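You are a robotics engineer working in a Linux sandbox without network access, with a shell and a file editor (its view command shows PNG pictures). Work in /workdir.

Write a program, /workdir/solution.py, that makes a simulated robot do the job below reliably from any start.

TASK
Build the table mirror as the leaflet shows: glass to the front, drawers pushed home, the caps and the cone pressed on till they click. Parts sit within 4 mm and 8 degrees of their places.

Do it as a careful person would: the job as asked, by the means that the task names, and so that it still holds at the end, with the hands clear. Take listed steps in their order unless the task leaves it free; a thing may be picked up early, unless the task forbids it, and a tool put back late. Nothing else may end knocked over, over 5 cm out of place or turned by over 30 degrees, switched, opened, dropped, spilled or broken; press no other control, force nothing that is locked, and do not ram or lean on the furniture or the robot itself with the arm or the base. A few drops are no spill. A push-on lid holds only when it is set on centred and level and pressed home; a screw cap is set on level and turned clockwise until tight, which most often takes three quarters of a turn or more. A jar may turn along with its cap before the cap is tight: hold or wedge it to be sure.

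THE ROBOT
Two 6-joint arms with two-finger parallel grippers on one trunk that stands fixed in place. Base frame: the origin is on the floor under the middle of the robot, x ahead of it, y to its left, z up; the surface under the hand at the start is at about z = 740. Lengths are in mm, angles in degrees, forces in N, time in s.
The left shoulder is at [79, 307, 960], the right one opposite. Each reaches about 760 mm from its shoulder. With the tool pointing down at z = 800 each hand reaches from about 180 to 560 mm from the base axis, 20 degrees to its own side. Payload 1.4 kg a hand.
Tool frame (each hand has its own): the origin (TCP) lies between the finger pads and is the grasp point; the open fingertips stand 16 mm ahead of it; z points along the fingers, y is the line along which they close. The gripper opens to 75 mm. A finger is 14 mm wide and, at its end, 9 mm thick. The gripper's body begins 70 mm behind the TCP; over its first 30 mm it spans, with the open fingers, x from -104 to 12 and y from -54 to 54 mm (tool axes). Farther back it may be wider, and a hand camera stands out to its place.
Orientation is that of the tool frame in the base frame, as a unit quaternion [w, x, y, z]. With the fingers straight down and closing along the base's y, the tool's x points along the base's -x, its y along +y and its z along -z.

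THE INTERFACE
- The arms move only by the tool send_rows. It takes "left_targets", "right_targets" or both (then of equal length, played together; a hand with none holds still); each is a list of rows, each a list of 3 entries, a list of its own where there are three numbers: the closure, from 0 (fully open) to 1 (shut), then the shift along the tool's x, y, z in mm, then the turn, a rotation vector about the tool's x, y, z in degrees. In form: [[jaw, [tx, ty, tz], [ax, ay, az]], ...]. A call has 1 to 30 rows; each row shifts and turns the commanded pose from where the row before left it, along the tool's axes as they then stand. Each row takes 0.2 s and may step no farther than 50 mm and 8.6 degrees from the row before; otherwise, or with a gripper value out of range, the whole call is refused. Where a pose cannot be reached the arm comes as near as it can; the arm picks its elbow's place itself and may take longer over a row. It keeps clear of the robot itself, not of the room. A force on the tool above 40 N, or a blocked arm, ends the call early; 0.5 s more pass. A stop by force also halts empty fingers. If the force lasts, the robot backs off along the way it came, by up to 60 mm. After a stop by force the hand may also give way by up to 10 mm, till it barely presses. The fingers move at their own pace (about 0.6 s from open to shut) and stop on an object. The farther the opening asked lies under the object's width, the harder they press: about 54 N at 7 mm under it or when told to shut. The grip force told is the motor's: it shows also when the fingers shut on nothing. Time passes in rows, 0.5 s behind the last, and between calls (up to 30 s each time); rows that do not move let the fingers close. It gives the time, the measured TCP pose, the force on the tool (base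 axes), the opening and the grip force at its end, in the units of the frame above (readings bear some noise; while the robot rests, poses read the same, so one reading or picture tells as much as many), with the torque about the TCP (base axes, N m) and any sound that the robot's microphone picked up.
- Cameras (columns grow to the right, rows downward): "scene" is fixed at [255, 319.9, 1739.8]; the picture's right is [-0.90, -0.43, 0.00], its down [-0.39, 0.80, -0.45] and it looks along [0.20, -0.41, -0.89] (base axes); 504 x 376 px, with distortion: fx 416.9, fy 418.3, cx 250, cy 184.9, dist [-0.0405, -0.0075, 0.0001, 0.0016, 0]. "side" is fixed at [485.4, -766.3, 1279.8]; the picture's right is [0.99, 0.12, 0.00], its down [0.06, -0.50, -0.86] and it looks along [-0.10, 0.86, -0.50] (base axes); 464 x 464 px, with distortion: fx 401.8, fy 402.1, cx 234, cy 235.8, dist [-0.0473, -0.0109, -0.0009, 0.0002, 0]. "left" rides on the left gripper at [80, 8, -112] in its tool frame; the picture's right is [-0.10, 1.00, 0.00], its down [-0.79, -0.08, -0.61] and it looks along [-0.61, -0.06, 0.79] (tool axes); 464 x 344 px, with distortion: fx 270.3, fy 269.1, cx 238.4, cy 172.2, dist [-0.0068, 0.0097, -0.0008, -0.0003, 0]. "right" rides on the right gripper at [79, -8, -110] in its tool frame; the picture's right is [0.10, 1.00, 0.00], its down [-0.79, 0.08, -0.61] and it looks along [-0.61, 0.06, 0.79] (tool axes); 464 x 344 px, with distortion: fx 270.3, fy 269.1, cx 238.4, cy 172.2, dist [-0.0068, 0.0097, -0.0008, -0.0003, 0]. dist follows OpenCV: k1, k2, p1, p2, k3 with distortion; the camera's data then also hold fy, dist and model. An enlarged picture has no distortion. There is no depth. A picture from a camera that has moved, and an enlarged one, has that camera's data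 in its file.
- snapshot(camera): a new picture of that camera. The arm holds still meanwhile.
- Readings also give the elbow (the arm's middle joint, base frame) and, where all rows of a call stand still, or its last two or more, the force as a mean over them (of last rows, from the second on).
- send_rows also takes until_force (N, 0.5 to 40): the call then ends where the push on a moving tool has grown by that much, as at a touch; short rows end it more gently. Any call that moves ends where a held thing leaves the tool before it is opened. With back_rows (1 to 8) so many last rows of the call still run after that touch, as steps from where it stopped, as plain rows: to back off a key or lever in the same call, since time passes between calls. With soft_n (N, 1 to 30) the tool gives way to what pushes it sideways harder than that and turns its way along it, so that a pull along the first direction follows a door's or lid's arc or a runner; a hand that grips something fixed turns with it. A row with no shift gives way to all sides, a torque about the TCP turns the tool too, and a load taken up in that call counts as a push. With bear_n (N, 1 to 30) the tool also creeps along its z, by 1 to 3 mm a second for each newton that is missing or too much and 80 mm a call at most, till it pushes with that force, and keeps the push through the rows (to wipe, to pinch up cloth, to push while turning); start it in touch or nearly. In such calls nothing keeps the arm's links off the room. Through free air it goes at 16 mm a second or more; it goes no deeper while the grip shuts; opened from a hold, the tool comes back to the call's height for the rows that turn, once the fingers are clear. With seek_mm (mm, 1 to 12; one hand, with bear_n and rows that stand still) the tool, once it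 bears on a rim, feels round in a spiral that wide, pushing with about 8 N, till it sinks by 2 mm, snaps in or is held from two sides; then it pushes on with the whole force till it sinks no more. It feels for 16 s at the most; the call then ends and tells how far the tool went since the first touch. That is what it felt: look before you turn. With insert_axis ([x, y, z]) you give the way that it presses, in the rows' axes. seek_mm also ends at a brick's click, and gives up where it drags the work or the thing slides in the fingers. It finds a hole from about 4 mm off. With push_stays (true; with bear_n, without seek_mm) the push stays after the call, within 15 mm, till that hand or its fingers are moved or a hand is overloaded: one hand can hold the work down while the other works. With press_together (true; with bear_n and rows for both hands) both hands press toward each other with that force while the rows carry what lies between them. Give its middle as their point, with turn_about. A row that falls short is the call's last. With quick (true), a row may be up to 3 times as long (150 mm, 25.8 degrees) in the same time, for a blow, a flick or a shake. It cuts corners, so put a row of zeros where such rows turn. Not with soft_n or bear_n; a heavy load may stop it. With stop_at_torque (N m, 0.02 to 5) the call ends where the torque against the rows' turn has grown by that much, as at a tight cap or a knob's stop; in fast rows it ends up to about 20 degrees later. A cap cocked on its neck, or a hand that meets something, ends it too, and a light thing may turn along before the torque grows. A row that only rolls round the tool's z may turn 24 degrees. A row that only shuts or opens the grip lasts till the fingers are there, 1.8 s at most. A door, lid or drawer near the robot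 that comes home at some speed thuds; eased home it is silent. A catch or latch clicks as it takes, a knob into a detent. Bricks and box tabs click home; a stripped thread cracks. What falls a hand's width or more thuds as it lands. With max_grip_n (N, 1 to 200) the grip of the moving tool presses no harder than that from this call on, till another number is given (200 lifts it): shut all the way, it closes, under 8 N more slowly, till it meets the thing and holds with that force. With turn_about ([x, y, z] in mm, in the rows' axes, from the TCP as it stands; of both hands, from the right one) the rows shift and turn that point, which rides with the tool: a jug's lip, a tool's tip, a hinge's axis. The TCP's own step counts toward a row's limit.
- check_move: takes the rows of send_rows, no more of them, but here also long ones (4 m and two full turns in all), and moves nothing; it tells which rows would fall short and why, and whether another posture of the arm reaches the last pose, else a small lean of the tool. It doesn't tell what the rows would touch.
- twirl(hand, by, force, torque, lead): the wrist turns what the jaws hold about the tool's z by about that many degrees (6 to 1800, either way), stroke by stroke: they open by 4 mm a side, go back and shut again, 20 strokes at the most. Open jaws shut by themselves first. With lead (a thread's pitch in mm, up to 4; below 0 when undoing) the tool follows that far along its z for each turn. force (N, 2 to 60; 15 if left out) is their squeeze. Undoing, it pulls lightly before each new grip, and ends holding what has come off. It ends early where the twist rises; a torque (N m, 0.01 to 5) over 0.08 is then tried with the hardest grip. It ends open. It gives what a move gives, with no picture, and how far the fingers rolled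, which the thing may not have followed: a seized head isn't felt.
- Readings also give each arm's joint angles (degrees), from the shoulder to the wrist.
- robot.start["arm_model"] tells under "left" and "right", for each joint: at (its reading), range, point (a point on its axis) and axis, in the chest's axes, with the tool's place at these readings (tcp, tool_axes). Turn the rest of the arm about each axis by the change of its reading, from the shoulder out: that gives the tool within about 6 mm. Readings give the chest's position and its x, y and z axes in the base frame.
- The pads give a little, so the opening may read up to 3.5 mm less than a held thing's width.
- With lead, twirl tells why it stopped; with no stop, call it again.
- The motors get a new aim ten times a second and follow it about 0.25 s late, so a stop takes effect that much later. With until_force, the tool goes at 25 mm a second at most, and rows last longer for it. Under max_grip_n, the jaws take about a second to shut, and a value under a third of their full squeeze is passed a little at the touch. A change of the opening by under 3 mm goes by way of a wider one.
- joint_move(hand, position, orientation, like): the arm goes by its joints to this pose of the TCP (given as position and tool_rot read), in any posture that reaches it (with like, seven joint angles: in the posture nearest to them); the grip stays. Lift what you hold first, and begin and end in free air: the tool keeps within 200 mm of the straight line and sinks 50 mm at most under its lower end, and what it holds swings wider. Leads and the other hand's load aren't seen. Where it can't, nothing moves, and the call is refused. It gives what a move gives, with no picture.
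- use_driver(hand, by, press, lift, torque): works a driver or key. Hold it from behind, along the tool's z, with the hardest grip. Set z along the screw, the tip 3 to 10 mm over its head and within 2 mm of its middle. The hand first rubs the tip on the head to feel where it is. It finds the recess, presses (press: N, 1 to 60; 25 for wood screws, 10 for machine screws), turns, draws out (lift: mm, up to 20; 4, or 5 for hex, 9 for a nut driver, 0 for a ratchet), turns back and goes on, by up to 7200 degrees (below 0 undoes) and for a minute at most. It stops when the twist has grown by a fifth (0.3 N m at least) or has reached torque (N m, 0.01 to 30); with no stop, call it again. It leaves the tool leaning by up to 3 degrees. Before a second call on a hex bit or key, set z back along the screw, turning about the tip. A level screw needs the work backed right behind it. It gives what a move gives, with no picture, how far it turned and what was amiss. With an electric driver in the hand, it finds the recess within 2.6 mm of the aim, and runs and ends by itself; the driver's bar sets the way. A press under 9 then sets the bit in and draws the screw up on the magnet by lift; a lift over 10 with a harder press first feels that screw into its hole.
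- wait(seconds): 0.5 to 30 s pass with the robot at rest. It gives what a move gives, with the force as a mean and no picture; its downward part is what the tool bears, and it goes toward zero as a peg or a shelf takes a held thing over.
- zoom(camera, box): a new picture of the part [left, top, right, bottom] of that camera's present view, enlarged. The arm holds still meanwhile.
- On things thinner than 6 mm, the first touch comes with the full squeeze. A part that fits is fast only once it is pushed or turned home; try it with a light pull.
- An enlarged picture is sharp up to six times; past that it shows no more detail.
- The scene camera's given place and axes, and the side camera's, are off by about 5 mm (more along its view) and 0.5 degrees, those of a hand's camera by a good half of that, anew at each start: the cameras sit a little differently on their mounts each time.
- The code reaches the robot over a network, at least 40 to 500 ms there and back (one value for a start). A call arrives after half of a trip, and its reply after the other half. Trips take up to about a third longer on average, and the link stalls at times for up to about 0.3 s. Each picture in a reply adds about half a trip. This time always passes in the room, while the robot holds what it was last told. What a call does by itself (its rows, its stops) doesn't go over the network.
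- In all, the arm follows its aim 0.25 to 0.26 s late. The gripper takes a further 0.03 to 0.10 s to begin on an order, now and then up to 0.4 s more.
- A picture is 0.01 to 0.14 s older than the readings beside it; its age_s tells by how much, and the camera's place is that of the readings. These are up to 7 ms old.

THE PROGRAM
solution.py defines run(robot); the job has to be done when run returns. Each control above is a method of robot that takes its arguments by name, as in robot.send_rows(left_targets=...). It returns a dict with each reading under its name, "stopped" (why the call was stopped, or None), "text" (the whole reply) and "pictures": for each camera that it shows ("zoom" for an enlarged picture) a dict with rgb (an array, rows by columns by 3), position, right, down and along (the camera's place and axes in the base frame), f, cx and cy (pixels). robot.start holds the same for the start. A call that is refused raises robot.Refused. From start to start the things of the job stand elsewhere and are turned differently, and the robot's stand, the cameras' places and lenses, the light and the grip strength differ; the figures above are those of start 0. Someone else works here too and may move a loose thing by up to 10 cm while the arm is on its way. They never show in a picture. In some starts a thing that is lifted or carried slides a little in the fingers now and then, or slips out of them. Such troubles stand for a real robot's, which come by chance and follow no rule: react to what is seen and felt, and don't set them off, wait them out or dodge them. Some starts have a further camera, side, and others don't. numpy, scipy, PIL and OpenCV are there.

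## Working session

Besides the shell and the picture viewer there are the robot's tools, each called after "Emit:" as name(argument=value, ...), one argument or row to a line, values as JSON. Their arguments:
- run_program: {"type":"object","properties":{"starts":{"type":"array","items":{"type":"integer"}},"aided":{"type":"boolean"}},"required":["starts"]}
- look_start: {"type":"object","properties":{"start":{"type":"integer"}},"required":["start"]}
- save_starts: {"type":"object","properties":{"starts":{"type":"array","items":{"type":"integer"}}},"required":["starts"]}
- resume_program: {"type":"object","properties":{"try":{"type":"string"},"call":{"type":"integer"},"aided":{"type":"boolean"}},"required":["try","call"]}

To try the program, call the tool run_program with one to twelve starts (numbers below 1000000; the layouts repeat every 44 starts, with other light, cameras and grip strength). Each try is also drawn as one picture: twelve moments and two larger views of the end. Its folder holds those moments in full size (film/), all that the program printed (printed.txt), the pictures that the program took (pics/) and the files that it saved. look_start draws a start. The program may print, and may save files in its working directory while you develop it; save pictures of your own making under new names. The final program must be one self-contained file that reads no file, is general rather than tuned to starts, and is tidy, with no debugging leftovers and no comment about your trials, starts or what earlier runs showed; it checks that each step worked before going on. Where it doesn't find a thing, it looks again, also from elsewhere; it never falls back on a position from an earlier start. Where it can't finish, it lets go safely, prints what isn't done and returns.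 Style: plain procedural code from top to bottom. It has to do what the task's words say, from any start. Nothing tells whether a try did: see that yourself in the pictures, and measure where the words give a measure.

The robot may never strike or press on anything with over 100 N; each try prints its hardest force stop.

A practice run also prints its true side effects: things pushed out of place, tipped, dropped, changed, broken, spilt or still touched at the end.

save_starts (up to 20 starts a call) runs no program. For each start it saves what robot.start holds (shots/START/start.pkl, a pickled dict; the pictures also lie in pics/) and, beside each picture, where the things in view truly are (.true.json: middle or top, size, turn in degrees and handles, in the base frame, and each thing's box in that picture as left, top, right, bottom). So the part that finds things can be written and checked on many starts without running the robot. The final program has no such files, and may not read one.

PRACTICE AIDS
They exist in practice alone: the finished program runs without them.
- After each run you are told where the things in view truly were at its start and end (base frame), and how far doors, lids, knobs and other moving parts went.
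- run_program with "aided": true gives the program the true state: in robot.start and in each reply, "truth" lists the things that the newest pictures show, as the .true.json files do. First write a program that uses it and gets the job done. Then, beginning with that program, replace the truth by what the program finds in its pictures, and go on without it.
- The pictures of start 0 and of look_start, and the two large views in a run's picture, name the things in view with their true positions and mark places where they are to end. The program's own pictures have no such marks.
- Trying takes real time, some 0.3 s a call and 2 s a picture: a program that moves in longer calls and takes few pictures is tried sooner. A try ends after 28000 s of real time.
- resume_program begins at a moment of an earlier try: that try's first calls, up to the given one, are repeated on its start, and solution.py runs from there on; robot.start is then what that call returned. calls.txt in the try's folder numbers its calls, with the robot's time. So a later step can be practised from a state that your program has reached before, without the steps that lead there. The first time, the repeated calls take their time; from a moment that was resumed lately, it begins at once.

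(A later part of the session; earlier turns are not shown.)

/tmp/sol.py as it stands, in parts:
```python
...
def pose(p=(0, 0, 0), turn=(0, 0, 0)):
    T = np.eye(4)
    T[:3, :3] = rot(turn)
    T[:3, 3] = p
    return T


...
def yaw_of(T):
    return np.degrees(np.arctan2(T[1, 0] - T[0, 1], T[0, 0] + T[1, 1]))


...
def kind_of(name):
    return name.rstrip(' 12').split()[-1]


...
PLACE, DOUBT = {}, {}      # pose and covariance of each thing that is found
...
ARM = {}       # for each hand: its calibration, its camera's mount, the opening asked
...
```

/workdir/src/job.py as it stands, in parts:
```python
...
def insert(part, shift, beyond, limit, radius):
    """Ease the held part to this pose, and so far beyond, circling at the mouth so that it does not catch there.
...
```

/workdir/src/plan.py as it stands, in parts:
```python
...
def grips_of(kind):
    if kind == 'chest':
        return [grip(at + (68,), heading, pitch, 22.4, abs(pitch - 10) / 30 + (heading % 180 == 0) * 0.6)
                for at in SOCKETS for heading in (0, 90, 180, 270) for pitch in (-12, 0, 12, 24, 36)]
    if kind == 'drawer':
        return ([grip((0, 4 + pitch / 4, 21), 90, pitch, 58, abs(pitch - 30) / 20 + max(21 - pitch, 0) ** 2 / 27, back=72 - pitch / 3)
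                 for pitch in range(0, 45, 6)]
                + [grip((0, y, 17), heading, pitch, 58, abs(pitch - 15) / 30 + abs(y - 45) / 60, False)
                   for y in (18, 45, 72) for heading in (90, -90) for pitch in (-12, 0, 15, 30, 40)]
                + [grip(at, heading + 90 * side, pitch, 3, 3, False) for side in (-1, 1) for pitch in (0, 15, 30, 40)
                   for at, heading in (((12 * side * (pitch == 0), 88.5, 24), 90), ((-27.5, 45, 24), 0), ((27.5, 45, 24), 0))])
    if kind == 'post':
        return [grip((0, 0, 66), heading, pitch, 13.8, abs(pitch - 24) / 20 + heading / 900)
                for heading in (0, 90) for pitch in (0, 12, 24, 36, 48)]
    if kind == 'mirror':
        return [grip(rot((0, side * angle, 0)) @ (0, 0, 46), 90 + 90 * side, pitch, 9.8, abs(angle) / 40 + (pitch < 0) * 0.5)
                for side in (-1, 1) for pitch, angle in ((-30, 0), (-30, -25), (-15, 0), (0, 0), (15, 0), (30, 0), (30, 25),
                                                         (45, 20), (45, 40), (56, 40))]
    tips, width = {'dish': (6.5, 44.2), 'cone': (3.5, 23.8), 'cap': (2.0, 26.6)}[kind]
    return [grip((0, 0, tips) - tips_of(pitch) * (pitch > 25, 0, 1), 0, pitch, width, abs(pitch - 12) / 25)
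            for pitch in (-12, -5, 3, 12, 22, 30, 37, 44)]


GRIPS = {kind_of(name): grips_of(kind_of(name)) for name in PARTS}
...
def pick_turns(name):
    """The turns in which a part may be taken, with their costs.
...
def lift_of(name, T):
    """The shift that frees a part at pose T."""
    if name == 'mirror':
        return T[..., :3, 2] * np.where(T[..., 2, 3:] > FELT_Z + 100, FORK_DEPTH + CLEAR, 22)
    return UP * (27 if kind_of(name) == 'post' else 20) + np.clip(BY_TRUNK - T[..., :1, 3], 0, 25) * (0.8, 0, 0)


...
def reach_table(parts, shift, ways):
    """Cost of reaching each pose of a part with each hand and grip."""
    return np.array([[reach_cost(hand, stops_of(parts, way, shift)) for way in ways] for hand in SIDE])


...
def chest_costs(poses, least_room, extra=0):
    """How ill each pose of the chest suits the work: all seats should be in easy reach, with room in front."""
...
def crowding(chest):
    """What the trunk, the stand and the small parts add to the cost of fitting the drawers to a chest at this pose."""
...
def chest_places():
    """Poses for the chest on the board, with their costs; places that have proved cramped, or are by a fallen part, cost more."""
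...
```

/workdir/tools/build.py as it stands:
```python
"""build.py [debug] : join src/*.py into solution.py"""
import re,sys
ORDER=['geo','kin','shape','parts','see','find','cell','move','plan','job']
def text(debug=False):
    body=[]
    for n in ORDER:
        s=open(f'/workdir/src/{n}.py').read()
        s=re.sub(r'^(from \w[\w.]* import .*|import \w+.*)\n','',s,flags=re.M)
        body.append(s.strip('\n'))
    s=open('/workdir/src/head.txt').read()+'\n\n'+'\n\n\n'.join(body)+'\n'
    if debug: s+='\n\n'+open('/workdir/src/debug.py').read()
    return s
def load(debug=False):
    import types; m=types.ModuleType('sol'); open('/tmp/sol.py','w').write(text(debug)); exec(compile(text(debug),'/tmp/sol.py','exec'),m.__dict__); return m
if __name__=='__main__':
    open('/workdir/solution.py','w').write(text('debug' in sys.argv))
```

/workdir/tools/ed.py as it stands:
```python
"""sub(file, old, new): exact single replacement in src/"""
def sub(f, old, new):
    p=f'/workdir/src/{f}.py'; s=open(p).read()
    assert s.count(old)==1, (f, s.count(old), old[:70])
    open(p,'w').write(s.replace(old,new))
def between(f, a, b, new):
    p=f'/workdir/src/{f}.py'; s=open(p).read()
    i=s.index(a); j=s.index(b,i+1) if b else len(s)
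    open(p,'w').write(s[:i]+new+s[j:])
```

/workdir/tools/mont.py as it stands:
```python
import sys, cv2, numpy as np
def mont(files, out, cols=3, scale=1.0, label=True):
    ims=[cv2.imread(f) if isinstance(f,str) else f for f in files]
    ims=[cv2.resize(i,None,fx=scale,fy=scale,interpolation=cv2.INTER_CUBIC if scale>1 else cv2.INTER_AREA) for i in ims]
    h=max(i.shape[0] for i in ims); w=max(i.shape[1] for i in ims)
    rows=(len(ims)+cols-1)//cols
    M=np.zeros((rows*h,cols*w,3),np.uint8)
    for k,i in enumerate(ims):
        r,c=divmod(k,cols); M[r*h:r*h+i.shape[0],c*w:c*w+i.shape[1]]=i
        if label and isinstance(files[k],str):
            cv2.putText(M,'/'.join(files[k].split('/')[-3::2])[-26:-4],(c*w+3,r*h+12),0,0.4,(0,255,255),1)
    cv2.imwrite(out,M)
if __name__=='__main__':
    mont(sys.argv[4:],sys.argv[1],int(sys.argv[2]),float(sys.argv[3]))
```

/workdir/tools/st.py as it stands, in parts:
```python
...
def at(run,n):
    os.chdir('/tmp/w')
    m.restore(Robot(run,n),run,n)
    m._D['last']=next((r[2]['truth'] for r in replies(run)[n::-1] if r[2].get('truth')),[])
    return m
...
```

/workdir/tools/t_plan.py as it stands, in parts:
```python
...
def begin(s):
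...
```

```bash
cd /workdir && (OMP_NUM_THREADS=1 timeout 560 python3 tools/t_plan.py 41 129 217 305 60 109 66 104 > /tmp/a.txt 2>&1 & OMP_NUM_THREADS=1 timeout 560 python3 tools/t_plan.py 85 173 261 349 16 65 110 198 > /tmp/b.txt 2>&1; wait); cat /tmp/a.txt /tmp/b.txt | sed 's/cone:.*\(\[[^]]*\] [0-9]*s\)/... \1/' | cut -c1-400
```

```text
41 ches:Rp24c1 >@(425,-10,-90) dish:Rp-24c4 >@(294,-47,105) dish:Lp22c4 >@(455,140,75) ches:Lp12c21 >@(371,-34,-150) purp:Lp0c7 > purp:Lp12c7 /l2 pink:Lp0c4 > pink:Lp30c0 /l1 gree:Lp-12c2 > gree:Lp18c2 /l1 ... [The mirror is built.] 38s n537
129 ches:Rp24c1 >@(425,-10,-90) dish:Rp-24c4 >@(294,-47,105) dish:Lp22c4 >@(455,140,75) ches:Lp12c21 >@(371,-34,-150) purp:Rp0c7 > purp:Lp12c7 /l2 pink:Lp0c4 > pink:Lp30c0 /l1 gree:Lp-12c2 > gree:Lp18c2 /l1 ... [The mirror is built.] 40s n547
217 ches:Rp24c1 >@(425,-10,-90) dish:Rp-24c4 >@(294,-47,105) dish:Lp12c4 >@(455,140,75) ches:Lp12c21 >@(371,-34,-150) purp:Lp0c8 > purp:Lp12c7 /l2 pink:Lp0c4 > pink:Lp30c0 /l1 gree:Lp-12c2 > gree:Lp18c2 /l1 ... [The mirror is built.] 39s n538
305 ches:Rp24c1 >@(425,-10,-90) dish:Rp-24c4 >@(295,-47,90) dish:Lp12c3 >@(455,140,75) ches:Lp12c22 >@(371,-46,-150) purp:Lp0c9 > purp:Lp12c8 /l2 pink:Lp0c4 > pink:Lp30c0 /l1 gree:Lp-12c2 > gree:Lp18c2 /l1 ... [The mirror is built.] 42s n540
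60 dish:Rp22c5 >@(343,189,60) ches:Rp12c25 >@(397,39,-90) purp:Lp0c6 > purp:Lp12c6 /r2 gree:Lp0c5 > gree:Lp12c5 /r2 pink:Lp15c6 > pink:Lp12c6 /r2 ... [The mirror is built.] 43s n497
109 ches:Lp12c21 >@(364,46,-154) purp:Lp0c7 > purp:Lp12c7 /l1 pink:Lp30c0 /l1 gree:Lp15c1 > gree:Lp30c0 /l1 ... [The mirror is built.] 40s n462
66 dish:Rp12c3 >@(274,-197,60) ches:Rp12c28 >@(418,-41,-90) pink:Lp12c5 /r1 purp:Lp0c6 > purp:Lp12c6 /l1 gree:Lp0c6 > gree:Lp12c6 /r1 ... [The mirror is built.] 40s n479
104 dish:Rp30c3 >@(343,189,60) ches:Rp12c28 >@(397,15,-90) purp:Rp42c6 > purp:Rp12c6 /l2 gree:Lp-12c6 > gree:Rp12c6 /l2 pink:Lp0c7 > pink:Rp12c7 /l1 ... [The mirror is built.] 39s n500
85 ches:Rp24c1 >@(425,-10,-90) dish:Rp-24c4 >@(295,-47,90) dish:Lp12c4 >@(455,140,75) ches:Rp12c21 >@(371,-34,-150) purp:Lp0c7 > purp:Lp12c7 /l2 pink:Lp0c4 > pink:Lp30c0 /l1 gree:Lp0c1 > gree:Lp18c2 /l1 ... [The mirror is built.] 38s n541
173 ches:Rp24c1 >@(425,-10,-90) dish:Rp-24c4 >@(294,-47,105) dish:Rp12c2 >@(245,-100,90) ches:Lp12c21 >@(371,14,-150) purp:Lp0c9 > purp:Lp12c8 /l2 pink:Lp15c3 > pink:Lp30c0 /l1 gree:Lp-12c2 > gree:Lp24c1 /l1 ... [The mirror is built.] 41s n545
261 ches:Rp12c0 >@(425,-10,-90) dish:Lp-24c5 >@(294,27,-105) dish:Lp12c4 >@(455,140,75) ches:Lp12c20 >@(371,-34,-150) purp:Lp0c8 > purp:Lp12c7 /l2 pink:Lp0c4 > pink:Lp30c0 /l1 gree:Lp-12c2 > gree:Lp24c2 /l1 ... [The mirror is built.] 46s n538
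349 ches:Rp24c1 >@(425,-10,-90) dish:Rp-24c4 >@(295,-47,90) dish:Rp12c6 >@(245,-130,90) ches:Lp12c21 >@(371,-22,-150) gree:Lp0c11 > gree:Lp42c7 /l1 purp:Lp-12c7 > purp:Lp12c7 /l2 pink:Lp15c3 > pink:Lp30c0 /l1 ... [The mirror is built.] 53s n540
16 dish:Rp22c5 >@(343,189,60) ches:Rp12c29 >@(397,39,-90) purp:Rp42c7 > purp:Rp12c7 /l2 gree:Lp-12c7 > gree:Rp12c7 /l2 pink:Lp15c7 > pink:Lp12c7 /r2 ... [The mirror is built.] 50s n499
65 dish:Lp12c5 >@(471,201,-94) ches:Rp12c21 >@(378,69,-144) purp:Lp0c8 > purp:Lp12c7 /l2 pink:Lp30c0 /l1 gree:Lp0c1 > gree:Lp30c0 /l1 ... [The mirror is built.] 41s n479
110 dish:Lp12c1 >@(394,73,-90) ches:Rp12c31 >@(418,-89,-90) pink:Rp30c8 > pink:Rp12c6 /l1 gree:Rp0c9 > gree:Rp12c7 /l1 purp:Rp0c6 > purp:Rp12c7 /r1 ... [The mirror is built.] 35s n504
198 dish:Lp12c1 >@(454,73,-90) ches:Rp12c35 >@(370,-101,-140) purp:Lp0c28 /l3 pink:Lp30c0 /l1 gree:Lp-12c2 > gree:Rp24c1 NOWATCH /r1 ... [The mirror is built.] 44s n454
```

```bash
cd /workdir && python3 - <<'E'
import sys; sys.path.insert(0,'tools')
from ed import *
sub('plan',"for pitch in range(0, 45, 6)]","for pitch in range(6, 45, 6)]")
E
(OMP_NUM_THREADS=1 timeout 560 python3 tools/t_plan.py 198 22 242 148 236 > /tmp/a.txt 2>&1 & OMP_NUM_THREADS=1 timeout 560 python3 tools/t_plan.py 154 286 192 280 197 > /tmp/b.txt 2>&1; wait); cat /tmp/a.txt /tmp/b.txt | sed 's/cone:.*\(\[[^]]*\] [0-9]*s\)/... \1/' | cut -c1-400
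```

```text
198 dish:Lp12c3 >@(454,73,-90) ches:Lp24c39 >@(394,-53,-110) purp:Lp0c11 > purp:Lp12c9 /r2 gree:Lp0c7 > gree:Lp12c7 /l1 pink:Lp12c9 /r1 ... [The mirror is built.] 45s n476
22 dish:Lp12c1 >@(394,73,-90) ches:Rp12c32 >@(418,-89,-90) pink:Lp12c9 /l1 gree:Lp0c9 > gree:Lp12c7 /r1 purp:Rp0c8 > purp:Rp12c7 /l1 ... [The mirror is built.] 28s n478
242 dish:Lp12c1 >@(394,73,-90) ches:Rp12c34 >@(418,-89,-90) gree:Lp0c9 > gree:Lp12c8 /r1 purp:Rp-12c8 > purp:Rp12c8 /l1 pink:Lp15c8 > pink:Lp12c8 /r1 ... [The mirror is built.] 42s n501
148 dish:Lp12c2 >@(313,189,-15) ches:Rp12c28 >@(397,15,-90) pink:Lp12c6 /r2 purp:Lp-12c9 > purp:Lp12c8 /r2 gree:Lp-12c8 > gree:Lp12c7 /r2 ... [The mirror is built.] 42s n478
236 dish:Rp22c7 >@(253,-81,90) ches:Rp12c33 >@(397,63,-90) pink:Lp12c8 /r2 purp:Lp0c10 > purp:Rp12c10 /l1 gree:Lp-12c8 > gree:Lp12c8 /r2 ... [The mirror is built.] 54s n485
154 dish:Lp12c1 >@(394,73,-90) ches:Rp12c30 >@(406,-89,-90) purp:Lp0c8 > purp:Lp12c7 /r2 pink:Lp15c7 > pink:Lp12c7 /r1 gree:Lp-12c7 > gree:Lp12c7 /r1 ... [The mirror is built.] 35s n508
286 dish:Lp12c1 >@(394,73,-90) ches:Rp12c34 >@(418,-101,-90) purp:Lp0c10 > purp:Rp12c8 /r1 pink:Lp15c7 > pink:Lp12c7 /r1 gree:Lp-12c7 > gree:Lp12c7 /r1 ... [The mirror is built.] 33s n505
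192 dish:Rp22c3 >@(313,189,30) ches:Rp12c37 >@(397,15,-90) pink:Lp12c9 /r2 purp:Lp0c11 > purp:Lp12c10 /r2 gree:Lp-12c10 > gree:Lp12c9 /r2 ... [The mirror is built.] 61s n477
280 dish:Rp22c7 >@(253,-81,90) ches:Rp12c31 >@(397,63,-90) pink:Lp12c7 /r2 purp:Rp42c8 > purp:Rp12c8 /l1 gree:Lp-12c7 > gree:Lp12c7 /r2 ... [The mirror is built.] 48s n479
197 ches:Lp12c22 >@(364,46,-154) purp:Lp0c7 > purp:Lp12c7 /l1 pink:Lp30c0 /r1 gree:Lp15c1 > gree:Lp30c0 /l1 ... [The mirror is built.] 43s n458
```

```bash
cd /workdir && cat > /tmp/p5.py <<'E'
import sys,time; sys.path.insert(0,'/workdir/tools')
from st import *
for run,n in (('054_start85',98),('054_start85',160),('054_start41',101),('054_start41',114),('054_start129',96),('054_start173',100),('054_start349',103),('051_start41',139)):
    m=at(run,n); t=time.time()
    P,c=m.chest_places()
    out=[];seen=[]
    for i in np.argsort(c):
        if all(np.linalg.norm(P[i,:2,3]-P[j,:2,3])>35 or abs(m.yaw_of(P[i])-m.yaw_of(P[j]))>15 for j in seen):
            seen.append(i); out.append(f'({P[i,0,3]:.0f},{P[i,1,3]:.0f},{m.yaw_of(P[i]):.0f}):{c[i]:.0f}')
        if len(seen)==4: break
    C=m.PLACE['chest']
    print(run,n,' '.join(out),'| present',C[:2,3].round(),round(m.yaw_of(C)),round(m.chest_costs(C[None],-1)[0]+m.crowding(C),1),'dish',m.PLACE['dish'][:2,3].round(),f'{time.time()-t:.0f}s')
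E
OMP_NUM_THREADS=1 timeout 400 python3 /tmp/p5.py 2>&1 | tail
```

```text
054_start85 98 (406,-24,-90):32 (394,-24,-70):32 (394,-12,-110):34 (418,12,-90):35 | present [424. -13.] -90 34.4 dish [454. 138.] 6s
054_start85 160 (406,-24,-90):32 (394,-24,-70):33 (394,12,-100):34 (394,-24,-110):34 | present [368. -37.] -140 68.9 dish [456. 137.] 5s
054_start41 101 (373,-30,-140):31 (361,-66,-150):32 (361,6,-150):33 (385,-6,-120):38 | present [428. -49.] -90 32.1 dish [458. 132.] 5s
054_start41 114 (421,-42,-90):37 (373,18,-140):37 (421,18,-90):39 (397,6,-110):42 | present [332. -47.] -88 368.0 dish [461. 132.] 10s
054_start129 96 (370,-44,-150):21 (370,-8,-150):21 (370,28,-150):38 (358,-80,-150):inf | present [426. -39.] -90 27.3 dish [454. 142.] 4s
054_start173 100 (417,-40,-90):26 (393,-28,-70):27 (393,-4,-100):28 (393,-40,-110):29 | present [425. -49.] -90 25.8 dish [395. 136.] 5s
054_start349 103 (418,-37,-90):28 (394,-25,-70):29 (394,-37,-110):31 (394,-1,-100):31 | present [425. -43.] -90 26.9 dish [394. 137.] 9s
051_start41 139 (373,-30,-140):31 (361,-66,-150):32 (361,6,-150):33 (385,-6,-120):38 | present [426. -20.] -90 34.1 dish [458. 132.] 5s
```

```bash
cd /workdir; (OMP_NUM_THREADS=1 timeout 575 python3 tools/t_plan.py $(seq 44 2 87) > /tmp/a.txt 2>&1 & OMP_NUM_THREADS=1 timeout 575 python3 tools/t_plan.py $(seq 45 2 87 | grep -v -E '^(65|85)$') > /tmp/b.txt 2>&1; wait); cat /tmp/a.txt /tmp/b.txt | python3 -c "
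import sys,re
for l in sys.stdin:
    cs=[int(x) for x in re.findall(r'(?<!ches):[LR]p-?\d+(?:l\d+)?c(\d+)',l)]
    ps=[int(x) for x in re.findall(r'/[lr](\d+)',l)]
    print(l.split()[0],'max',max(cs or [0]),'push',ps,'takes',len(cs),re.findall(r'\[[^]]*\]|LIM|NOWATCH',l),l.split()[-2:] if cs else l)
" | sed "s/'\[The mirror is built.\]'/ok/" | paste - - | cut -c1-260
```

```text
44 max 2 push [1, 1, 1] takes 11 [ok] ['23s', 'n431']	46 max 5 push [1, 1, 1] takes 10 [ok] ['15s', 'n409']
48 max 3 push [1, 1, 1] takes 10 [ok] ['26s', 'n387']	50 max 5 push [1, 1, 1] takes 11 [ok] ['18s', 'n433']
52 max 6 push [1, 1, 1] takes 11 [ok] ['25s', 'n433']	54 max 3 push [1, 1, 1] takes 12 [ok] ['28s', 'n482']
56 max 1 push [1, 1, 1] takes 7 ['[Trouble: the mirror cannot be brought to its place]', '[Trouble: the mirror cannot be brought to its place]', '[Trouble: the mirror cannot be brought to its place]', '[Trouble: the mirror cannot be brought to its place]', '[T
60 max 6 push [2, 2, 2] takes 14 [ok] ['31s', 'n497']	62 max 4 push [1, 1, 1] takes 10 [ok] ['21s', 'n412']
64 max 5 push [1, 1, 1] takes 12 [ok] ['33s', 'n455']	66 max 6 push [1, 1, 1] takes 13 [ok] ['35s', 'n479']
68 max 7 push [1, 1, 1] takes 11 [ok] ['18s', 'n437']	70 max 4 push [1, 1, 1] takes 12 [ok] ['21s', 'n459']
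Traceback max 0 push [] takes 0 [] Traceback (most recent call last):	
File max 0 push [] takes 0 []   File "/workdir/tools/t_plan.py", line 63, in <module>	
m.run(s) max 0 push [] takes 0 []     m.run(s)	
~~~~~^^^ max 0 push [] takes 0 []     ~~~~~^^^	
File max 0 push [] takes 0 []   File "/tmp/sol.py", line 2741, in run	
begin(robot) max 0 push [] takes 0 []     begin(robot)	
~~~~~^^^^^^^ max 0 push [] takes 0 []     ~~~~~^^^^^^^	
File max 0 push [] takes 0 []   File "/workdir/tools/t_plan.py", line 10, in begin	
m.PLACE.update(full_truth(s%44)); max 0 push [] takes 0 ['[]']     m.PLACE.update(full_truth(s%44)); m.note_elbow_room(); m.JOB.update(heard='',troubles=0,casts={},drops={},tight=[])	
~~~~~~~~~~^^^^^^ max 0 push [] takes 0 []                    ~~~~~~~~~~^^^^^^	
File max 0 push [] takes 0 []   File "/workdir/tools/dv.py", line 39, in full_truth	
if max 0 push [] takes 0 ["['stand']", "['mirror']"]     if 'stand' not in W: W['stand']=W['mirror']@pose((0,-45,-64))	
~^^^^^^^^^^ max 0 push [] takes 0 []                                     ~^^^^^^^^^^	
KeyError: max 0 push [] takes 0 [] KeyError: 'mirror'	
45 max 7 push [1, 1, 1] takes 12 [ok] ['20s', 'n456']	47 max 4 push [1, 1, 1] takes 13 [ok] ['19s', 'n478']
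49 max 3 push [1, 1, 1] takes 13 [ok] ['19s', 'n476']	51 max 7 push [1, 1, 1] takes 11 [ok] ['19s', 'n430']
53 max 6 push [1, 1, 1] takes 12 [ok] ['18s', 'n449']	55 max 6 push [1, 1, 1] takes 10 [ok] ['21s', 'n434']
57 max 3 push [1, 1, 1] takes 14 [ok] ['20s', 'n501']	59 max 1 push [1, 1, 1] takes 11 [ok] ['23s', 'n437']
61 max 7 push [1, 1, 1] takes 11 [ok] ['29s', 'n437']	63 max 4 push [1, 1, 1] takes 13 [ok] ['22s', 'n482']
67 max 4 push [1, 1, 1] takes 12 [ok] ['27s', 'n460']	69 max 3 push [1, 1, 2] takes 13 [ok] ['17s', 'n483']
71 max 3 push [1, 1, 1] takes 11 [ok] ['23s', 'n434']	Traceback max 0 push [] takes 0 [] Traceback (most recent call last):
	File max 0 push [] takes 0 []   File "/workdir/tools/t_plan.py", line 63, in <module>
	m.run(s) max 0 push [] takes 0 []     m.run(s)
	~~~~~^^^ max 0 push [] takes 0 []     ~~~~~^^^
	File max 0 push [] takes 0 []   File "/tmp/sol.py", line 2741, in run
	begin(robot) max 0 push [] takes 0 []     begin(robot)
	~~~~~^^^^^^^ max 0 push [] takes 0 []     ~~~~~^^^^^^^
	File max 0 push [] takes 0 []   File "/workdir/tools/t_plan.py", line 10, in begin
	m.PLACE.update(full_truth(s%44)); max 0 push [] takes 0 ['[]']     m.PLACE.update(full_truth(s%44)); m.note_elbow_room(); m.JOB.update(heard='',troubles=0,casts={},drops={},tight=[])
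	~~~~~~~~~~^^^^^^ max 0 push [] takes 0 []                    ~~~~~~~~~~^^^^^^
	File max 0 push [] takes 0 []   File "/workdir/tools/dv.py", line 39, in full_truth
	if max 0 push [] takes 0 ["['stand']", "['mirror']"]     if 'stand' not in W: W['stand']=W['mirror']@pose((0,-45,-64))
	~^^^^^^^^^^ max 0 push [] takes 0 []                                     ~^^^^^^^^^^
	KeyError: max 0 push [] takes 0 [] KeyError: 'mirror'
	
```

```bash
cd /workdir && cat src/head.txt && cat src/cell.py
```

```text
"""Build the table mirror as the leaflet shows.

The fixed camera finds the parts by laying their shapes on its pictures. The hand cameras then tell where
the hands truly are, and guide each part into its seat.
"""
from itertools import product

import cv2
import numpy as np
from scipy.linalg import block_diag
from scipy.spatial import ConvexHull
from scipy.spatial.transform import Rotation
from find import *
from kin import *


# ---------------------------------------------------------------- the robot, and where its hands truly are

JOB = {}       # the robot, its last readings, its cameras
ARM = {}       # for each hand: its calibration, its camera's mount, the opening asked
HELD = {}      # the part in a hand: hand, name, pose in the tool's frame now and as taken, way of holding it
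DONE = set()   # the parts that are known to sit as they should
ROOM_MIDDLE = pose((400, 0, FELT_Z))
DRIFT = 0.2    # degrees by which a joint's error wanders with the posture


class Trouble(Exception):
    """A step did not go as planned."""


SETBACKS = (Trouble, LookupError, ValueError, cv2.error)     # a fit or a plan may also come up empty


def command(control, **arguments):
    try:
        reply = getattr(JOB['robot'], control)(**arguments)
    except JOB['robot'].Refused as refusal:
        raise Trouble(f'the robot refused: {refusal}')
    if 'left_position' in reply:
        JOB['now'] = reply
    JOB['heard'] += ' ' + str(reply.get('heard', ''))
    return reply


def read_pose(hand):
    w, x, y, z = JOB['now'][hand + '_tool_rot']
    T = shifted(np.eye(4), JOB['now'][hand + '_position'])
    T[:3, :3] = Rotation.from_quat([x, y, z, w]).as_matrix()
    return T


def read_joints(hand):
    return inverse(hand, read_pose(hand))


def read_gap(hand):
    return JOB['now'][hand + '_finger_gap']


def errors_of(x):
    """Joint, tool and base errors in a calibration vector."""
    return x[:6] + x[6:12], pose(x[12:15], x[15:18]), ROOM_MIDDLE @ pose(x[18:21], x[21:]) @ inv(ROOM_MIDDLE)


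def pose_at(hand, q, x=None):
    """The tool's true pose at these joint readings."""
    joints, tool, base = errors_of(ARM[hand]['x'] if x is None else x)
    return base @ forward(hand, q + joints) @ tool


def joints_for(hand, T):
    """The joint readings that truly give this tool pose, or these."""
    joints, tool, base = errors_of(ARM[hand]['x'])
    return inverse(hand, inv(base) @ T @ inv(tool)) - joints


def tool_pose(hand):
    return pose_at(hand, read_joints(hand))


def begin(robot):
    for store in (JOB, ARM, HELD, SEATED, DONE, PLACE, DOUBT, UNSURE, PHANTOMS):
        store.clear()
    JOB.update(robot=robot, now=robot.start, casts={}, fix={}, first={}, drops={}, heard='', troubles=0, tight=[])
    command('wait', seconds=0.5)
    for hand in SIDE:
        view = take_view(hand)
        ARM[hand] = {'x': np.zeros(24), 'q': read_joints(hand), 'gap': 75.0,
                     'mount': inv(read_pose(hand)) @ view['told'], 'lens': {'K': view['K'], 'size': view['size']},
                     'P': spread(*[2.5] * 6, *[DRIFT] * 6, 2, 2, 3, 0.4, 0.4, 0.4, 9, 9, 5, 0.4, 0.4, 0.6)}


def hand_doubt(hand, pivot):
    """How the tool moves, about the pivot, with each number of the calibration; this ages with the posture."""
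    arm, q = ARM[hand], read_joints(hand)
    fade = np.ones(24)
    fade[6:12] = np.exp(-0.02 - np.abs(q - arm['q']).max() / 25)
    arm['x'], arm['q'] = arm['x'] * fade, q
    arm['P'] = arm['P'] * np.outer(fade, fade) + np.diag(DRIFT ** 2 * (1 - fade ** 2))
    back = inv(pose_at(hand, q))
    return np.array([as_vector(pose_at(hand, q, arm['x'] + 0.1 * d) @ back, pivot) / 0.1 for d in np.eye(24)]).T


def learn(hand, H, error, cov):
    """Take in a measured error of the tool's pose, with the covariance that is left of it."""
    arm = ARM[hand]
    before = H @ arm['P'] @ H.T
    gain = arm['P'] @ H.T @ np.linalg.inv(before)
    arm['x'] = arm['x'] + gain @ error
    arm['P'] = arm['P'] - gain @ (before - cov) @ gain.T


# ---------------------------------------------------------------- looking

def camera_pose(camera, told):
    return tool_pose(camera) @ ARM[camera]['mount'] if camera in ARM else JOB['fix'].get(camera, np.eye(4)) @ told


def take_view(camera, box=None):
    if box is None:
        view = make_view(command('snapshot', camera=camera)['pictures'][camera])
    else:
        view = make_view(command('zoom', camera=camera, box=[int(round(b)) for b in box])['pictures']['zoom'])
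    view['cam'] = camera_pose(camera, view['told'])
    view.update(cast=np.median(JOB['casts'].get(camera, [(0, 0)]), axis=0).tolist(), shaded=camera in ARM)
    return view


def sight_of(hand, T):
    """The view, without a picture, that the hand's camera has with the tool at T."""
    return dict(ARM[hand]['lens'], cam=T @ ARM[hand]['mount'])


def zoom_on(hand, pts):
    """An enlarged view that holds the points."""
    wide = sight_of(hand, tool_pose(hand))
    uv = np.clip(project(wide, pts)[0], 0, wide['size'])
    size = wide['size'] * np.clip((np.ptp(uv, axis=0) / wide['size']).max() * 1.2, 1 / 3.5, 1)
    corner = np.clip((uv.min(axis=0) + uv.max(axis=0) - size) / 2, 0, wide['size'] - size)
    return take_view(hand, np.r_[corner, corner + size])


def load_of(hand, T):
    """What the hand at pose T carries, as a list of (shape, pose)."""
    if HELD.get('hand') != hand:
        return []
    return moved(T @ HELD['T'], [(shape_of(HELD['name']), np.eye(4))] + riders_of(HELD['name']))


def held_pose():
    return tool_pose(HELD['hand']) @ HELD['T']


def hands_in_view():
    """The grippers, their load and the trunk, as (shape, pose, margin)."""
    parts = [part for hand in SIDE for part in gripper_at(tool_pose(hand), read_gap(hand)) + load_of(hand, tool_pose(hand))]
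    return [part + (1.2,) for part in parts + [TRUNK]]


def match_room(views, name, slack, others, pivot, cov, start, move=np.eye(4)):
    """Lay all known things on the views, from first guesses of their shared motion and of the named one's own."""
    names = [other for other in PLACE if other != name and other not in SEATED]
    riders = [rider for rider in unsteady() if rider in PLACE]
    groups = [firm_body(other) for other in [name] + names] + [[thing(rider)] for rider in riders]
    slacks = [slack] + [DOUBT[other] for other in names] + [spread(3, 3, 1.5, 1.5, 1.5, 1.5)] * len(riders)
    moves = [start, move] + [np.eye(4)] * len(names) + [move if name == 'chest' else np.eye(4)] * len(riders)
    fit = adjust(views, groups, slacks, others, pivot, cov, moves)
    return dict(fit, matched=fit['share'] @ fit['amount'])


def check_glass(view, others):
    """Turn the mirror's pose about if the view shows its painted back where the glass should be."""
    T = PLACE['mirror']
    pts = apply(T, along_y(np.vstack([circle(r, -5) for r in (20, 40)])))
    pts = pts[in_picture(view, project(view, pts)[0])]
    u, v = project(view, pts[unhidden(view, pts, [], others + screens(['mirror']))])[0].round().astype(int).T
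    if len(u) > 20 and unit((T - view['cam'])[:3, 3]) @ T[:3, 1] > 0.4 and colour_map(view, 'rose')[v, u].mean() > 0.75:
        PLACE['mirror'] = T @ ABOUT
        unseat('mirror')
        raise Trouble('the mirror faces the other way')


def check_knob(view, name, others):
    """Turn a drawer's pose about if the view shows its knob at the other end."""
    poses = [PLACE[name], PLACE[name] @ pose((0, DRAWER_LENGTH, 0)) @ ABOUT]
    fits = [locate([view], [(shape_of(name), T)], others + screens([name]), leeway(name, 2, 1.5), 600) for T in poses]
    own, about = (fit['amount'] * (fit['score'] - 0.3) for fit in fits)
    if about > 1.2 * own + 5:
        PLACE[name] = fits[1]['move'] @ poses[1]
        raise Trouble(f'the {name} faces the other way')


def check_fork(name, T):
    """Turn the pose T of a post if the last look's views show its fork at the other end, or its slot the other way."""
    poses = [T @ end @ pose(turn=(0, 0, yaw)) for end in (np.eye(4), pose((0, 0, POST_HEIGHT), (0, 180, 0))) for yaw in (0, 90)]
    others, cov = hands_in_view() + screens([name], -0.3), cov_about(spread(0.3, 0.3, 1, 0.2, 0.2, 1), T, T[:3, 3])
    fork, merits = SHAPES['fork'], []
    for at in poses:
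        facing = fork['n1'] @ unit(apply(inv(at), JOB['views'][0]['cam'][:3, 3]) - (0, 0, POST_HEIGHT - FORK_DEPTH)) > 0.3
        fit = adjust(JOB['views'], [[(edges_where(fork, facing), at)]], [cov], others, T[:3, 3], EXACT, blur=(2, 1.1))
        merits.append(fit['amount'][0] * (fit['share'][0] - 0.4))
    if max(merits) > max(1, merits[0] + 3):
        PLACE[name] = poses[np.argmax(merits)]
        unseat(name)
        raise Trouble(f'the {name} has its fork the other way')


def look(hand, name='board', near=(), anew=False):
    """Find the hand's camera among the known things, the named one from it, and what the hand holds.

    near gives points worth an enlarged view; anew says that the thing may have been pushed about.
    Tells whether the thing is 'found', 'hidden' or 'gone', or whether the view is 'unclear'.
    """
    pivot = apply(tool_pose(hand), (-20, 0, -100))
    H = hand_doubt(hand, pivot)
    cov, slack = H @ ARM[hand]['P'] @ H.T, DOUBT[name] + anew * leeway(name, 1.5, 1)
    T, views, others = tool_pose(hand), [take_view(hand)], hands_in_view()
    views[0]['mask'] = covered(views[0], [other[:2] for other in others[:-1]], 3)
    if hand not in JOB['casts']:
        views[0]['cast'] = cast_seen(views[0], others + screens(grow=10))
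    starts = search(views[0], [thing(n) for n in PLACE], others, pivot, 1.5 * cov, 4000, keep=2)
    fit = max((match_room(views, name, slack, others, pivot, cov, M) for _, M in starts), key=lambda f: f['matched'], default=None)
    verdict = 'found' if fit and fit['matched'] > max(40, 0.35 * fit['amount'].sum()) else 'unclear'
    shared, move = fit['moves'][:2] if verdict == 'found' else (np.eye(4), np.eye(4))
    if verdict == 'found' and anew:
        body = moved(shared, [thing(n) for n in body_of(name)])
        around = others + [(shape, shared @ at, grow) for shape, at, grow in screens(body_of(name))]
        seen = locate(views, body, around, slack + leeway(name, 5, 3.5))
        if seen['score'] > FOUND and seen['amount'] > 8 and (seen['share'] > 0.52 or name == 'chest'):
            move = inv(shared) @ seen['move'] @ shared
            step = as_vector(move, middle_of(*thing(name)))
            slack = slack + np.outer(step, step)
        else:
            verdict = 'hidden' if outline(views[0], body, around)[2].sum() < 1.2 * shape_of(name)['radius'] / 4 else 'gone'
    if len(near) and verdict in ('found', 'hidden'):
        views.append(zoom_on(hand, apply(shared, near)))
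    if verdict != 'unclear':
        fit = match_room(views, name, slack, others, pivot, cov, shared, move)
        shared = fit['moves'][0]
        learn(hand, H, as_vector(inv(shared), pivot), fit['covs'][0])
    if verdict == 'found' and name != 'board':
        settle_on(name, fit['moves'][1] @ PLACE[name], fit['covs'][1])
    JOB['views'] = [dict(view, cam=inv(shared) @ view['cam']) for view in views]
    if verdict == 'found':
        JOB['casts'].setdefault(hand, []).append(cast_seen(JOB['views'][0], hands_in_view() + screens()))
    if verdict == 'found' and 'mirror' in PLACE:
        check_glass(JOB['views'][0], others)
    if verdict == 'found' and anew and name in DRAWERS and not lies_flat(name):
        check_knob(JOB['views'][0], name, others)
    if verdict == 'found' and anew and kind_of(name) == 'post':
        check_fork(name, PLACE[name])
    if HELD.get('hand') == hand:
        find_held(inv(shared) @ T)
    return verdict


def measure(name, seat, play):
    """Find a part round a seat on the chest in the last look's views, given its play there.

    Gives its pose in the chest's frame, its score, and whether enough of it is in view to tell.
    """
    part = (shape_of(name), PLACE['chest'] @ seat)
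    others = hands_in_view() + screens([name], -0.3)
    cov = cov_about(play, PLACE['chest'] @ pose(middle_of(part[0], seat)), middle_of(*part))
    views = sorted(JOB['views'], key=lambda view: outline(view, [part], others)[2].sum())
    fit = locate(views, [part], others, cov, 1000, False)
    plain = outline(views[-1], [part], others)[2].sum() > 12
    return inv(PLACE['chest']) @ fit['move'] @ part[1], fit['score'], plain


def shift_held(T, fit):
    """Take in a fit of the held part; the mirror lies flat between the pads, which is surer than a view of its edge."""
    if fit['score'] > FOUND:
        at = inv(T) @ fit['move'] @ T @ HELD['T']
        if HELD['name'] == 'mirror':
            at = pose(turn=np.degrees(np.cross(at[:3, 1], (0, np.sign(at[1, 1]), 0)))) @ at
            at[1, 3] = 0
        HELD.update(T=at, way=dict(HELD['way'], G=inv(at)))


def find_held(T):
    """Measure in the last look's views how the held part lies in the fingers of the tool at T; it may have slid there."""
    part = load_of(HELD['hand'], T)
    others = [finger + (1.0,) for finger in gripper_at(T, read_gap(HELD['hand'])) + [TRUNK]] + screens()
    middle, aslant = middle_of(*part[0]), 6 if kind_of(HELD['name']) in ROUND else 0.6
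    usual, slid = (cov_about(c, T, middle) for c in (spread(1, 0.7, 1, 0.6, 1.5, 0.6), spread(5, 0.7, 5, aslant, 9, 0.6)))
    fit, wider = (locate(JOB['views'], part, others, cov, tries, False) for cov, tries in ((usual, 600), (slid, 3000)))
    shift_held(T, wider if wider['share'] > fit['share'] + 0.08 and wider['score'] > fit['score'] else fit)


def look_across(hand, near):
    """The holding hand's camera cannot tell well how far off things are: measure its load from this other hand."""
    view, T = zoom_on(hand, near), tool_pose(HELD['hand'])
    load = load_of(HELD['hand'], T)
    others = hands_in_view() + screens([name for name in body_of('chest') if name not in unsteady()])
    chest = locate([view], firm_body('chest'), others, spread(2.5, 2.5, 1.5, 0.3, 0.3, 0.8), 1500, False)
    if chest['score'] > FOUND:
        view['cam'] = inv(chest['move']) @ view['cam']
        ray = np.r_[3 * unit(near.mean(axis=0) - apply(T, ARM[HELD['hand']]['mount'][:3, 3])), 0, 0, 0]
        others = [finger + (2.0,) for finger in gripper_at(T, read_gap(HELD['hand']))] + screens()
        shift_held(T, locate([view], load, others, spread(0.8, 0.8, 0.8, 1, 1, 1) + np.outer(ray, ray), 1000, False))


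def tune_mount(hand, cov):
    """Correct the camera's mount by where it sees the fingers; gives the covariance that is left."""
    wide, T = take_view(hand), tool_pose(hand)
    parts = gripper_at(T, read_gap(hand))
    tips = apply(T, box((-20, 8), (-read_gap(hand) / 2 - 8, read_gap(hand) / 2 + 8), (-25, 15)))
    if cov is None:
        cov = cov_about(spread(3.5, 3.5, 3.5, 0.25, 0.25, 0.25), wide['cam'], middle_of(*parts[0]))
    fit = locate([zoom_on(hand, tips), wide], parts[:2], [parts[2] + (2.0,)], cov, 2500, False)
    if fit['share'] < 0.6:
        return cov
    ARM[hand]['mount'] = inv(T) @ inv(fit['move']) @ wide['cam']
    return 2 * fit['cov']


def fix_camera(camera, wide, view):
    """Correct a fixed camera's place by the known things; the first one, which finds the board, also by the trunk."""
    first, eye, cov = not JOB['fix'], view['cam'][:3, 3], spread(6, 6, 9, 0.5, 0.5, 0.5)
    slack, others = DOUBT.get('board', spread(10, 10, 0.05, 0.02, 0.02, 2)), [TRUNK + (15,)]
    starts = [M for _, M in search(view, [thing(name) for name in PLACE], others, eye, cov)] or [np.eye(4)]
    fit = max((match_room([view], 'board', slack, others, eye, cov, M) for M in starts), key=lambda f: f['matched'])
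    fix = inv(fit['moves'][0])
    back = inv(find_ledge(dict(wide, cam=fix @ wide['cam']))) if first else np.eye(4)
    JOB['fix'][camera], view['cam'] = back @ fix, back @ fix @ view['cam']
    PLACE['board'], DOUBT['board'] = back @ fit['moves'][1] @ PLACE['board'], spread(0.7, 0.7, 0.1, 0.03, 0.03, 0.1)


def overview(camera):
    """A fixed camera's sharp view of the board and the table round it."""
    wide = take_view(camera)
    if 'board' not in PLACE:
        PLACE['board'], wide['cast'] = find_board(wide)
        if PLACE['board'] is None:
            del PLACE['board']
            return None
    ground = apply(PLACE['board'], box(np.linspace(-370, 370, 20), np.linspace(-200, 280, 13), (0,)))
    above = apply(PLACE['board'], box((-300, 300), (-150, 150), (130,)))
    uv = project(wide, ground)[0]
    uv = uv[in_picture(wide, uv)]
    size = wide['size'] * min(1, 1.15 * wide['K'][0, 0] / project(wide, PLACE['board'][:3, 3])[1])
    counts = np.ceil((np.ptp(uv, axis=0) - 4) / (size - 4)).astype(int)
    tiles = [wide]
    for x, y, _ in box(*(np.linspace(a, b, n) for a, b, n in zip(uv.min(axis=0), uv.max(axis=0) - size, counts)), (0,)):
        corner = np.clip((x, y), 0, wide['size'] - size)
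        if ((uv > corner + 6) & (uv < corner + size - 6)).all(axis=1).any():
            tiles.append(take_view(camera, np.r_[corner, corner + size]))
    view = dict(joined(tiles, np.vstack([ground, above]), 1.2), cast=wide['cast'])
    view['cast'] = cast_seen(view, [TRUNK + (15,)] + screens())
    JOB['casts'][camera] = [view['cast']]
    if camera not in JOB['fix']:
        fix_camera(camera, wide, view)
    return dict(view, changes=changes(view, JOB['first'].setdefault(camera, view)))


def take_stock(view, names):
    """See that the named things are where they were, and search the view for the others, which may have fallen."""
    for name in [name for name in names if name in PLACE]:
        group = body_of(name)
        fit = locate([view], [thing(n) for n in group], screens(group) + [TRUNK + (4,)], DOUBT[name] + leeway(name, 3, 2))
        if fit['score'] > FOUND:
            settle_on(name, fit['move'] @ PLACE[name], fit['cov'])
        elif name != 'stand':
            forget(name)
    for name in [name for name in names if name not in PLACE]:
        fallen = kind_of(name) in FALLEN and (name in DOUBT or JOB['troubles'] > 0)
        fall = JOB['drops'].get(name)
        rays = blobs(view, name, 8 if kind_of(name) in ROUND else 3 + 2 * fallen, fall, 160 + 50 * JOB['troubles'])
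        seek([view], name, rays + [(fall, UP)] * (fall is not None), fallen)
        if name not in PLACE and kind_of(name) == 'cap' and fallen:
            tops = [apply(PLACE[top], box(range(-75, 76, 15), range(-45, 46, 15), (0,))) for top in TOPS if top in PLACE]
            seek([view], name, [(spot, UP) for top in tops for spot in top], False)
        if fallen:
            UNSURE.add(name)
```

```bash
cd /workdir && grep "^56 " /tmp/a.txt | cut -c1-330; grep "^58 " /tmp/a.txt | cut -c1-330; cat tools/build.py | head -40; sed -n 25,45p tools/dv.py; grep -E "TAKE" runs/0*_start{12,56,100,188}/debug.txt 2>/dev/null | grep -E "mirror|chest" | cut -c1-140
```

```text
56 ches:Rp24c63 >@(475,-96,-90) pink:Lp30c0 /r1 gree:Lp30c1 /r1 purp:Rp30c0 /l1 cone:Rp12c0 dish:Lp30c1 post:Rp24c0 post:Rp24c0 [Trouble: the mirror cannot be brought to its place] [Trouble: the mirror cannot be brought to its place] [Trouble: the mirror cannot be brought to its place] [Trouble: the mirror cannot be brought to i
58 ches:Rp12c17 >@(458,-57,151) ches:Rp12c17 >@(452,-63,-139) purp:Lp30c1 /r1 gree:Lp30c0 /l1 pink:Lp40c3 > pink:Lp18c2 /r1 cone:Rp12c0 dish:Lp40c2 >@(402,134,-29) dish:Lp22c0 post:Rp24c0 post:Rp24c0 mirr:Rp15l9c2 cap :Rp37c1 cap :Rp30c1 [The mirror is built.] 27s n474
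"""build.py [debug] : join src/*.py into solution.py"""
import re,sys
ORDER=['geo','kin','shape','parts','see','find','cell','move','plan','job']
def text(debug=False):
    body=[]
    for n in ORDER:
        s=open(f'/workdir/src/{n}.py').read()
        s=re.sub(r'^(from \w[\w.]* import .*|import \w+.*)\n','',s,flags=re.M)
        body.append(s.strip('\n'))
    s=open('/workdir/src/head.txt').read()+'\n\n'+'\n\n\n'.join(body)+'\n'
    if debug: s+='\n\n'+open('/workdir/src/debug.py').read()
    return s
def load(debug=False):
    import types; m=types.ModuleType('sol'); open('/tmp/sol.py','w').write(text(debug)); exec(compile(text(debug),'/tmp/sol.py','exec'),m.__dict__); return m
if __name__=='__main__':
    open('/workdir/solution.py','w').write(text('debug' in sys.argv))
        elif 'post' in nm: n['post']+=1; W[f"post {n['post']}"]=T@pose((0,0,-53.5))
        elif 'round' in nm: W['mirror']=T
        elif 'dish' in nm: W['dish']=T@pose((0,0,-8))
        elif 'cone' in nm: W['cone']=T@pose((0,0,-25))
        elif 'stand' in nm: W['stand']=T@pose((0,0,-33))
        elif 'board' in nm: W['board']=T@pose((0,0,4))
    return W
def start_truth(s):
    T={}
    for f in glob.glob(f'/workdir/shots/{s}/pics/*.true.json'):
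        for t in json.load(open(f))['things']: T[(t['name'],tuple(t['centre']))]=t
    return list(T.values())
def full_truth(s):
    W=truth_world(start_truth(s))
    if 'stand' not in W: W['stand']=W['mirror']@pose((0,-45,-64))
    if 'board' not in W: W['board']=W['stand']@pose((-205,-55,0))
    for t in start_truth(s):
        if 'dish' in t['name'] and t['tilt']:
            p=apply(inv(W['board']),np.array(t['centre'])); k=(np.abs(p[:2])-(300,150)).argmax(); out=W['board'][:3,k]*np.sign(p[k])
            W['dish']=pose(t['centre'],t['tilt']*np.cross((0,0,1),out))@pose((0,0,-8))
    return W
runs/025_start12/debug.txt:[32] TAKE chest right pitch 24 w 22.4 cost 9.0 t=59
runs/025_start12/debug.txt:[321] TAKE mirror right pitch 30 w 9.8 cost 6.2 t=592
runs/025_start12/debug.txt:[398] TAKE mirror right pitch 30 w 9.8 cost 0.5 t=729
runs/025_start12/debug.txt:[426] TAKE mirror right pitch 30 w 9.8 cost 0.3 t=771
runs/040_start100/debug.txt:[32] TAKE chest right pitch 12 w 22.4 cost 8.9 t=56
runs/040_start100/debug.txt:[350] TAKE mirror right pitch 30 w 9.8 cost 6.4 t=563
runs/043_start188/debug.txt:[32] TAKE chest right pitch 24 w 22.4 cost 8.5 t=59
runs/043_start188/debug.txt:[323] TAKE mirror right pitch 30 w 9.8 cost 6.2 t=488
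```

```bash
cd /workdir && cat > /tmp/p6.py <<'E'
import sys; sys.path.insert(0,'/workdir/tools')
import t_plan as tp, numpy as np
from t_plan import m
print(len(tp.ARMS))
for lay in range(44):
    row=[]
    try:
        for a in range(1,min(len(tp.ARMS),40)+1):
            m.begin(lay+44*a)
            worst=[]
            for name in ('mirror','post 1','post 2','cone','cap 1','cap 2'):
                ways=[w for w in m.GRIPS[m.kind_of(name)] if w['seats']]
                turns,tc=m.pick_turns(name); st=m.PLACE[name]@turns
                worst.append((m.reach_table(st,m.lift_of(name,st),ways)+tc+[[w['cost']] for w in ways]).min())
                if a==1 and name=='mirror': pos=m.PLACE[name][:2,3].round()
                if name=='mirror' and lay>=0: break
            row.append(worst[0])
    except KeyError: continue
    row=np.array(row)
    if row.max()>3: print(lay,pos,'inf',np.isinf(row).sum(),'of',len(row),'median',np.median(row).round(1),'max finite',row[np.isfinite(row)].max().round(1))
E
OMP_NUM_THREADS=1 timeout 500 python3 /tmp/p6.py; grep -n "def margin_of" -B2 -A6 src/kin.py; grep -n "LIMITS\|LOW\|HIGH" src/kin.py | head
```

```text
56
11 [ 624. -223.] inf 0 of 40 median 4.4 max finite 6.2
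12 [ 635. -295.] inf 1 of 40 median 6.4 max finite 20.7
14 [ 590. -260.] inf 0 of 40 median 2.2 max finite 4.0
43 [ 635. -195.] inf 0 of 40 median 6.3 max finite 17.5
52-
53-
54:def margin_of(q):
55-    """Degrees from the nearest joint limit."""
56-    return np.minimum(q - JOINT_LOW, JOINT_HIGH - q).min(axis=-1)
10:JOINT_LOW = np.array([-148.0, -88.0, 23.0, -88.0, 2.0, -118.0])
11:JOINT_HIGH = np.array([173.0, 118.0, 175.0, 88.0, 178.0, 118.0])
56:    return np.minimum(q - JOINT_LOW, JOINT_HIGH - q).min(axis=-1)
```

```bash
cd /workdir && cat > /tmp/p7.py <<'E'
import sys; sys.path.insert(0,'/workdir/tools')
import t_plan as tp, numpy as np
from t_plan import m
np.set_printoptions(precision=1,suppress=True,linewidth=200)
for lay in (12,43):
  for a in range(1,57):
    m.begin(lay+44*a); name='mirror'
    ways=m.GRIPS['mirror']; leans=np.array((0,5,9,12,15,18,21))
    st=m.PLACE[name]@np.array([m.pose(turn=(l,0,0)) for l in leans])
    t=m.reach_table(st,m.lift_of(name,st),ways).min(axis=(0,1))
    if (t+(leans/6)**2)[:5].min()>10: print(lay,a,t,m.ARM['right']['x'][:6])
E
OMP_NUM_THREADS=1 timeout 500 python3 /tmp/p7.py
```

```text
12 3 [inf inf inf inf 3.9 0.  0. ] [-0.2  0.1 -0.1 -2.6 -1.6  2.1]
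12 10 [inf inf inf inf 4.2 0.  0. ] [ 0.1  0.6  0.  -2.9  0.8  2. ]
12 11 [inf inf inf inf 4.5 0.  0. ] [ 1.  -0.1 -0.9 -1.9  0.9  0.4]
12 21 [inf inf inf inf inf  0.  0.] [ 0.4  0.2 -0.8 -3.2  0.  -0.5]
12 28 [inf inf inf inf 9.4 0.  0. ] [-0.5 -0.2 -0.3 -2.4 -1.6  1.7]
12 34 [inf inf inf inf 9.1 0.  0. ] [ 0.1  0.8 -1.1 -2.8 -0.6  1.4]
12 38 [ inf  inf  inf  inf 14.5  0.   0. ] [-0.2 -0.6 -0.6 -2.3 -0.6 -0.7]
12 49 [inf inf inf inf inf  0.  0.] [ 0.3 -0.  -0.9 -2.2  1.3 -0.1]
43 21 [ inf  inf  inf  inf 11.3  0.   0. ] [ 0.4  0.2 -0.8 -3.2  0.  -0.5]
43 28 [inf inf inf inf 5.3 0.  0. ] [-0.5 -0.2 -0.3 -2.4 -1.6  1.7]
43 34 [inf inf inf inf 4.8 0.  0. ] [ 0.1  0.8 -1.1 -2.8 -0.6  1.4]
43 38 [inf inf inf inf 8.4 0.  0. ] [-0.2 -0.6 -0.6 -2.3 -0.6 -0.7]
43 49 [inf inf inf inf 8.5 0.  0. ] [ 0.3 -0.  -0.9 -2.2  1.3 -0.1]
```

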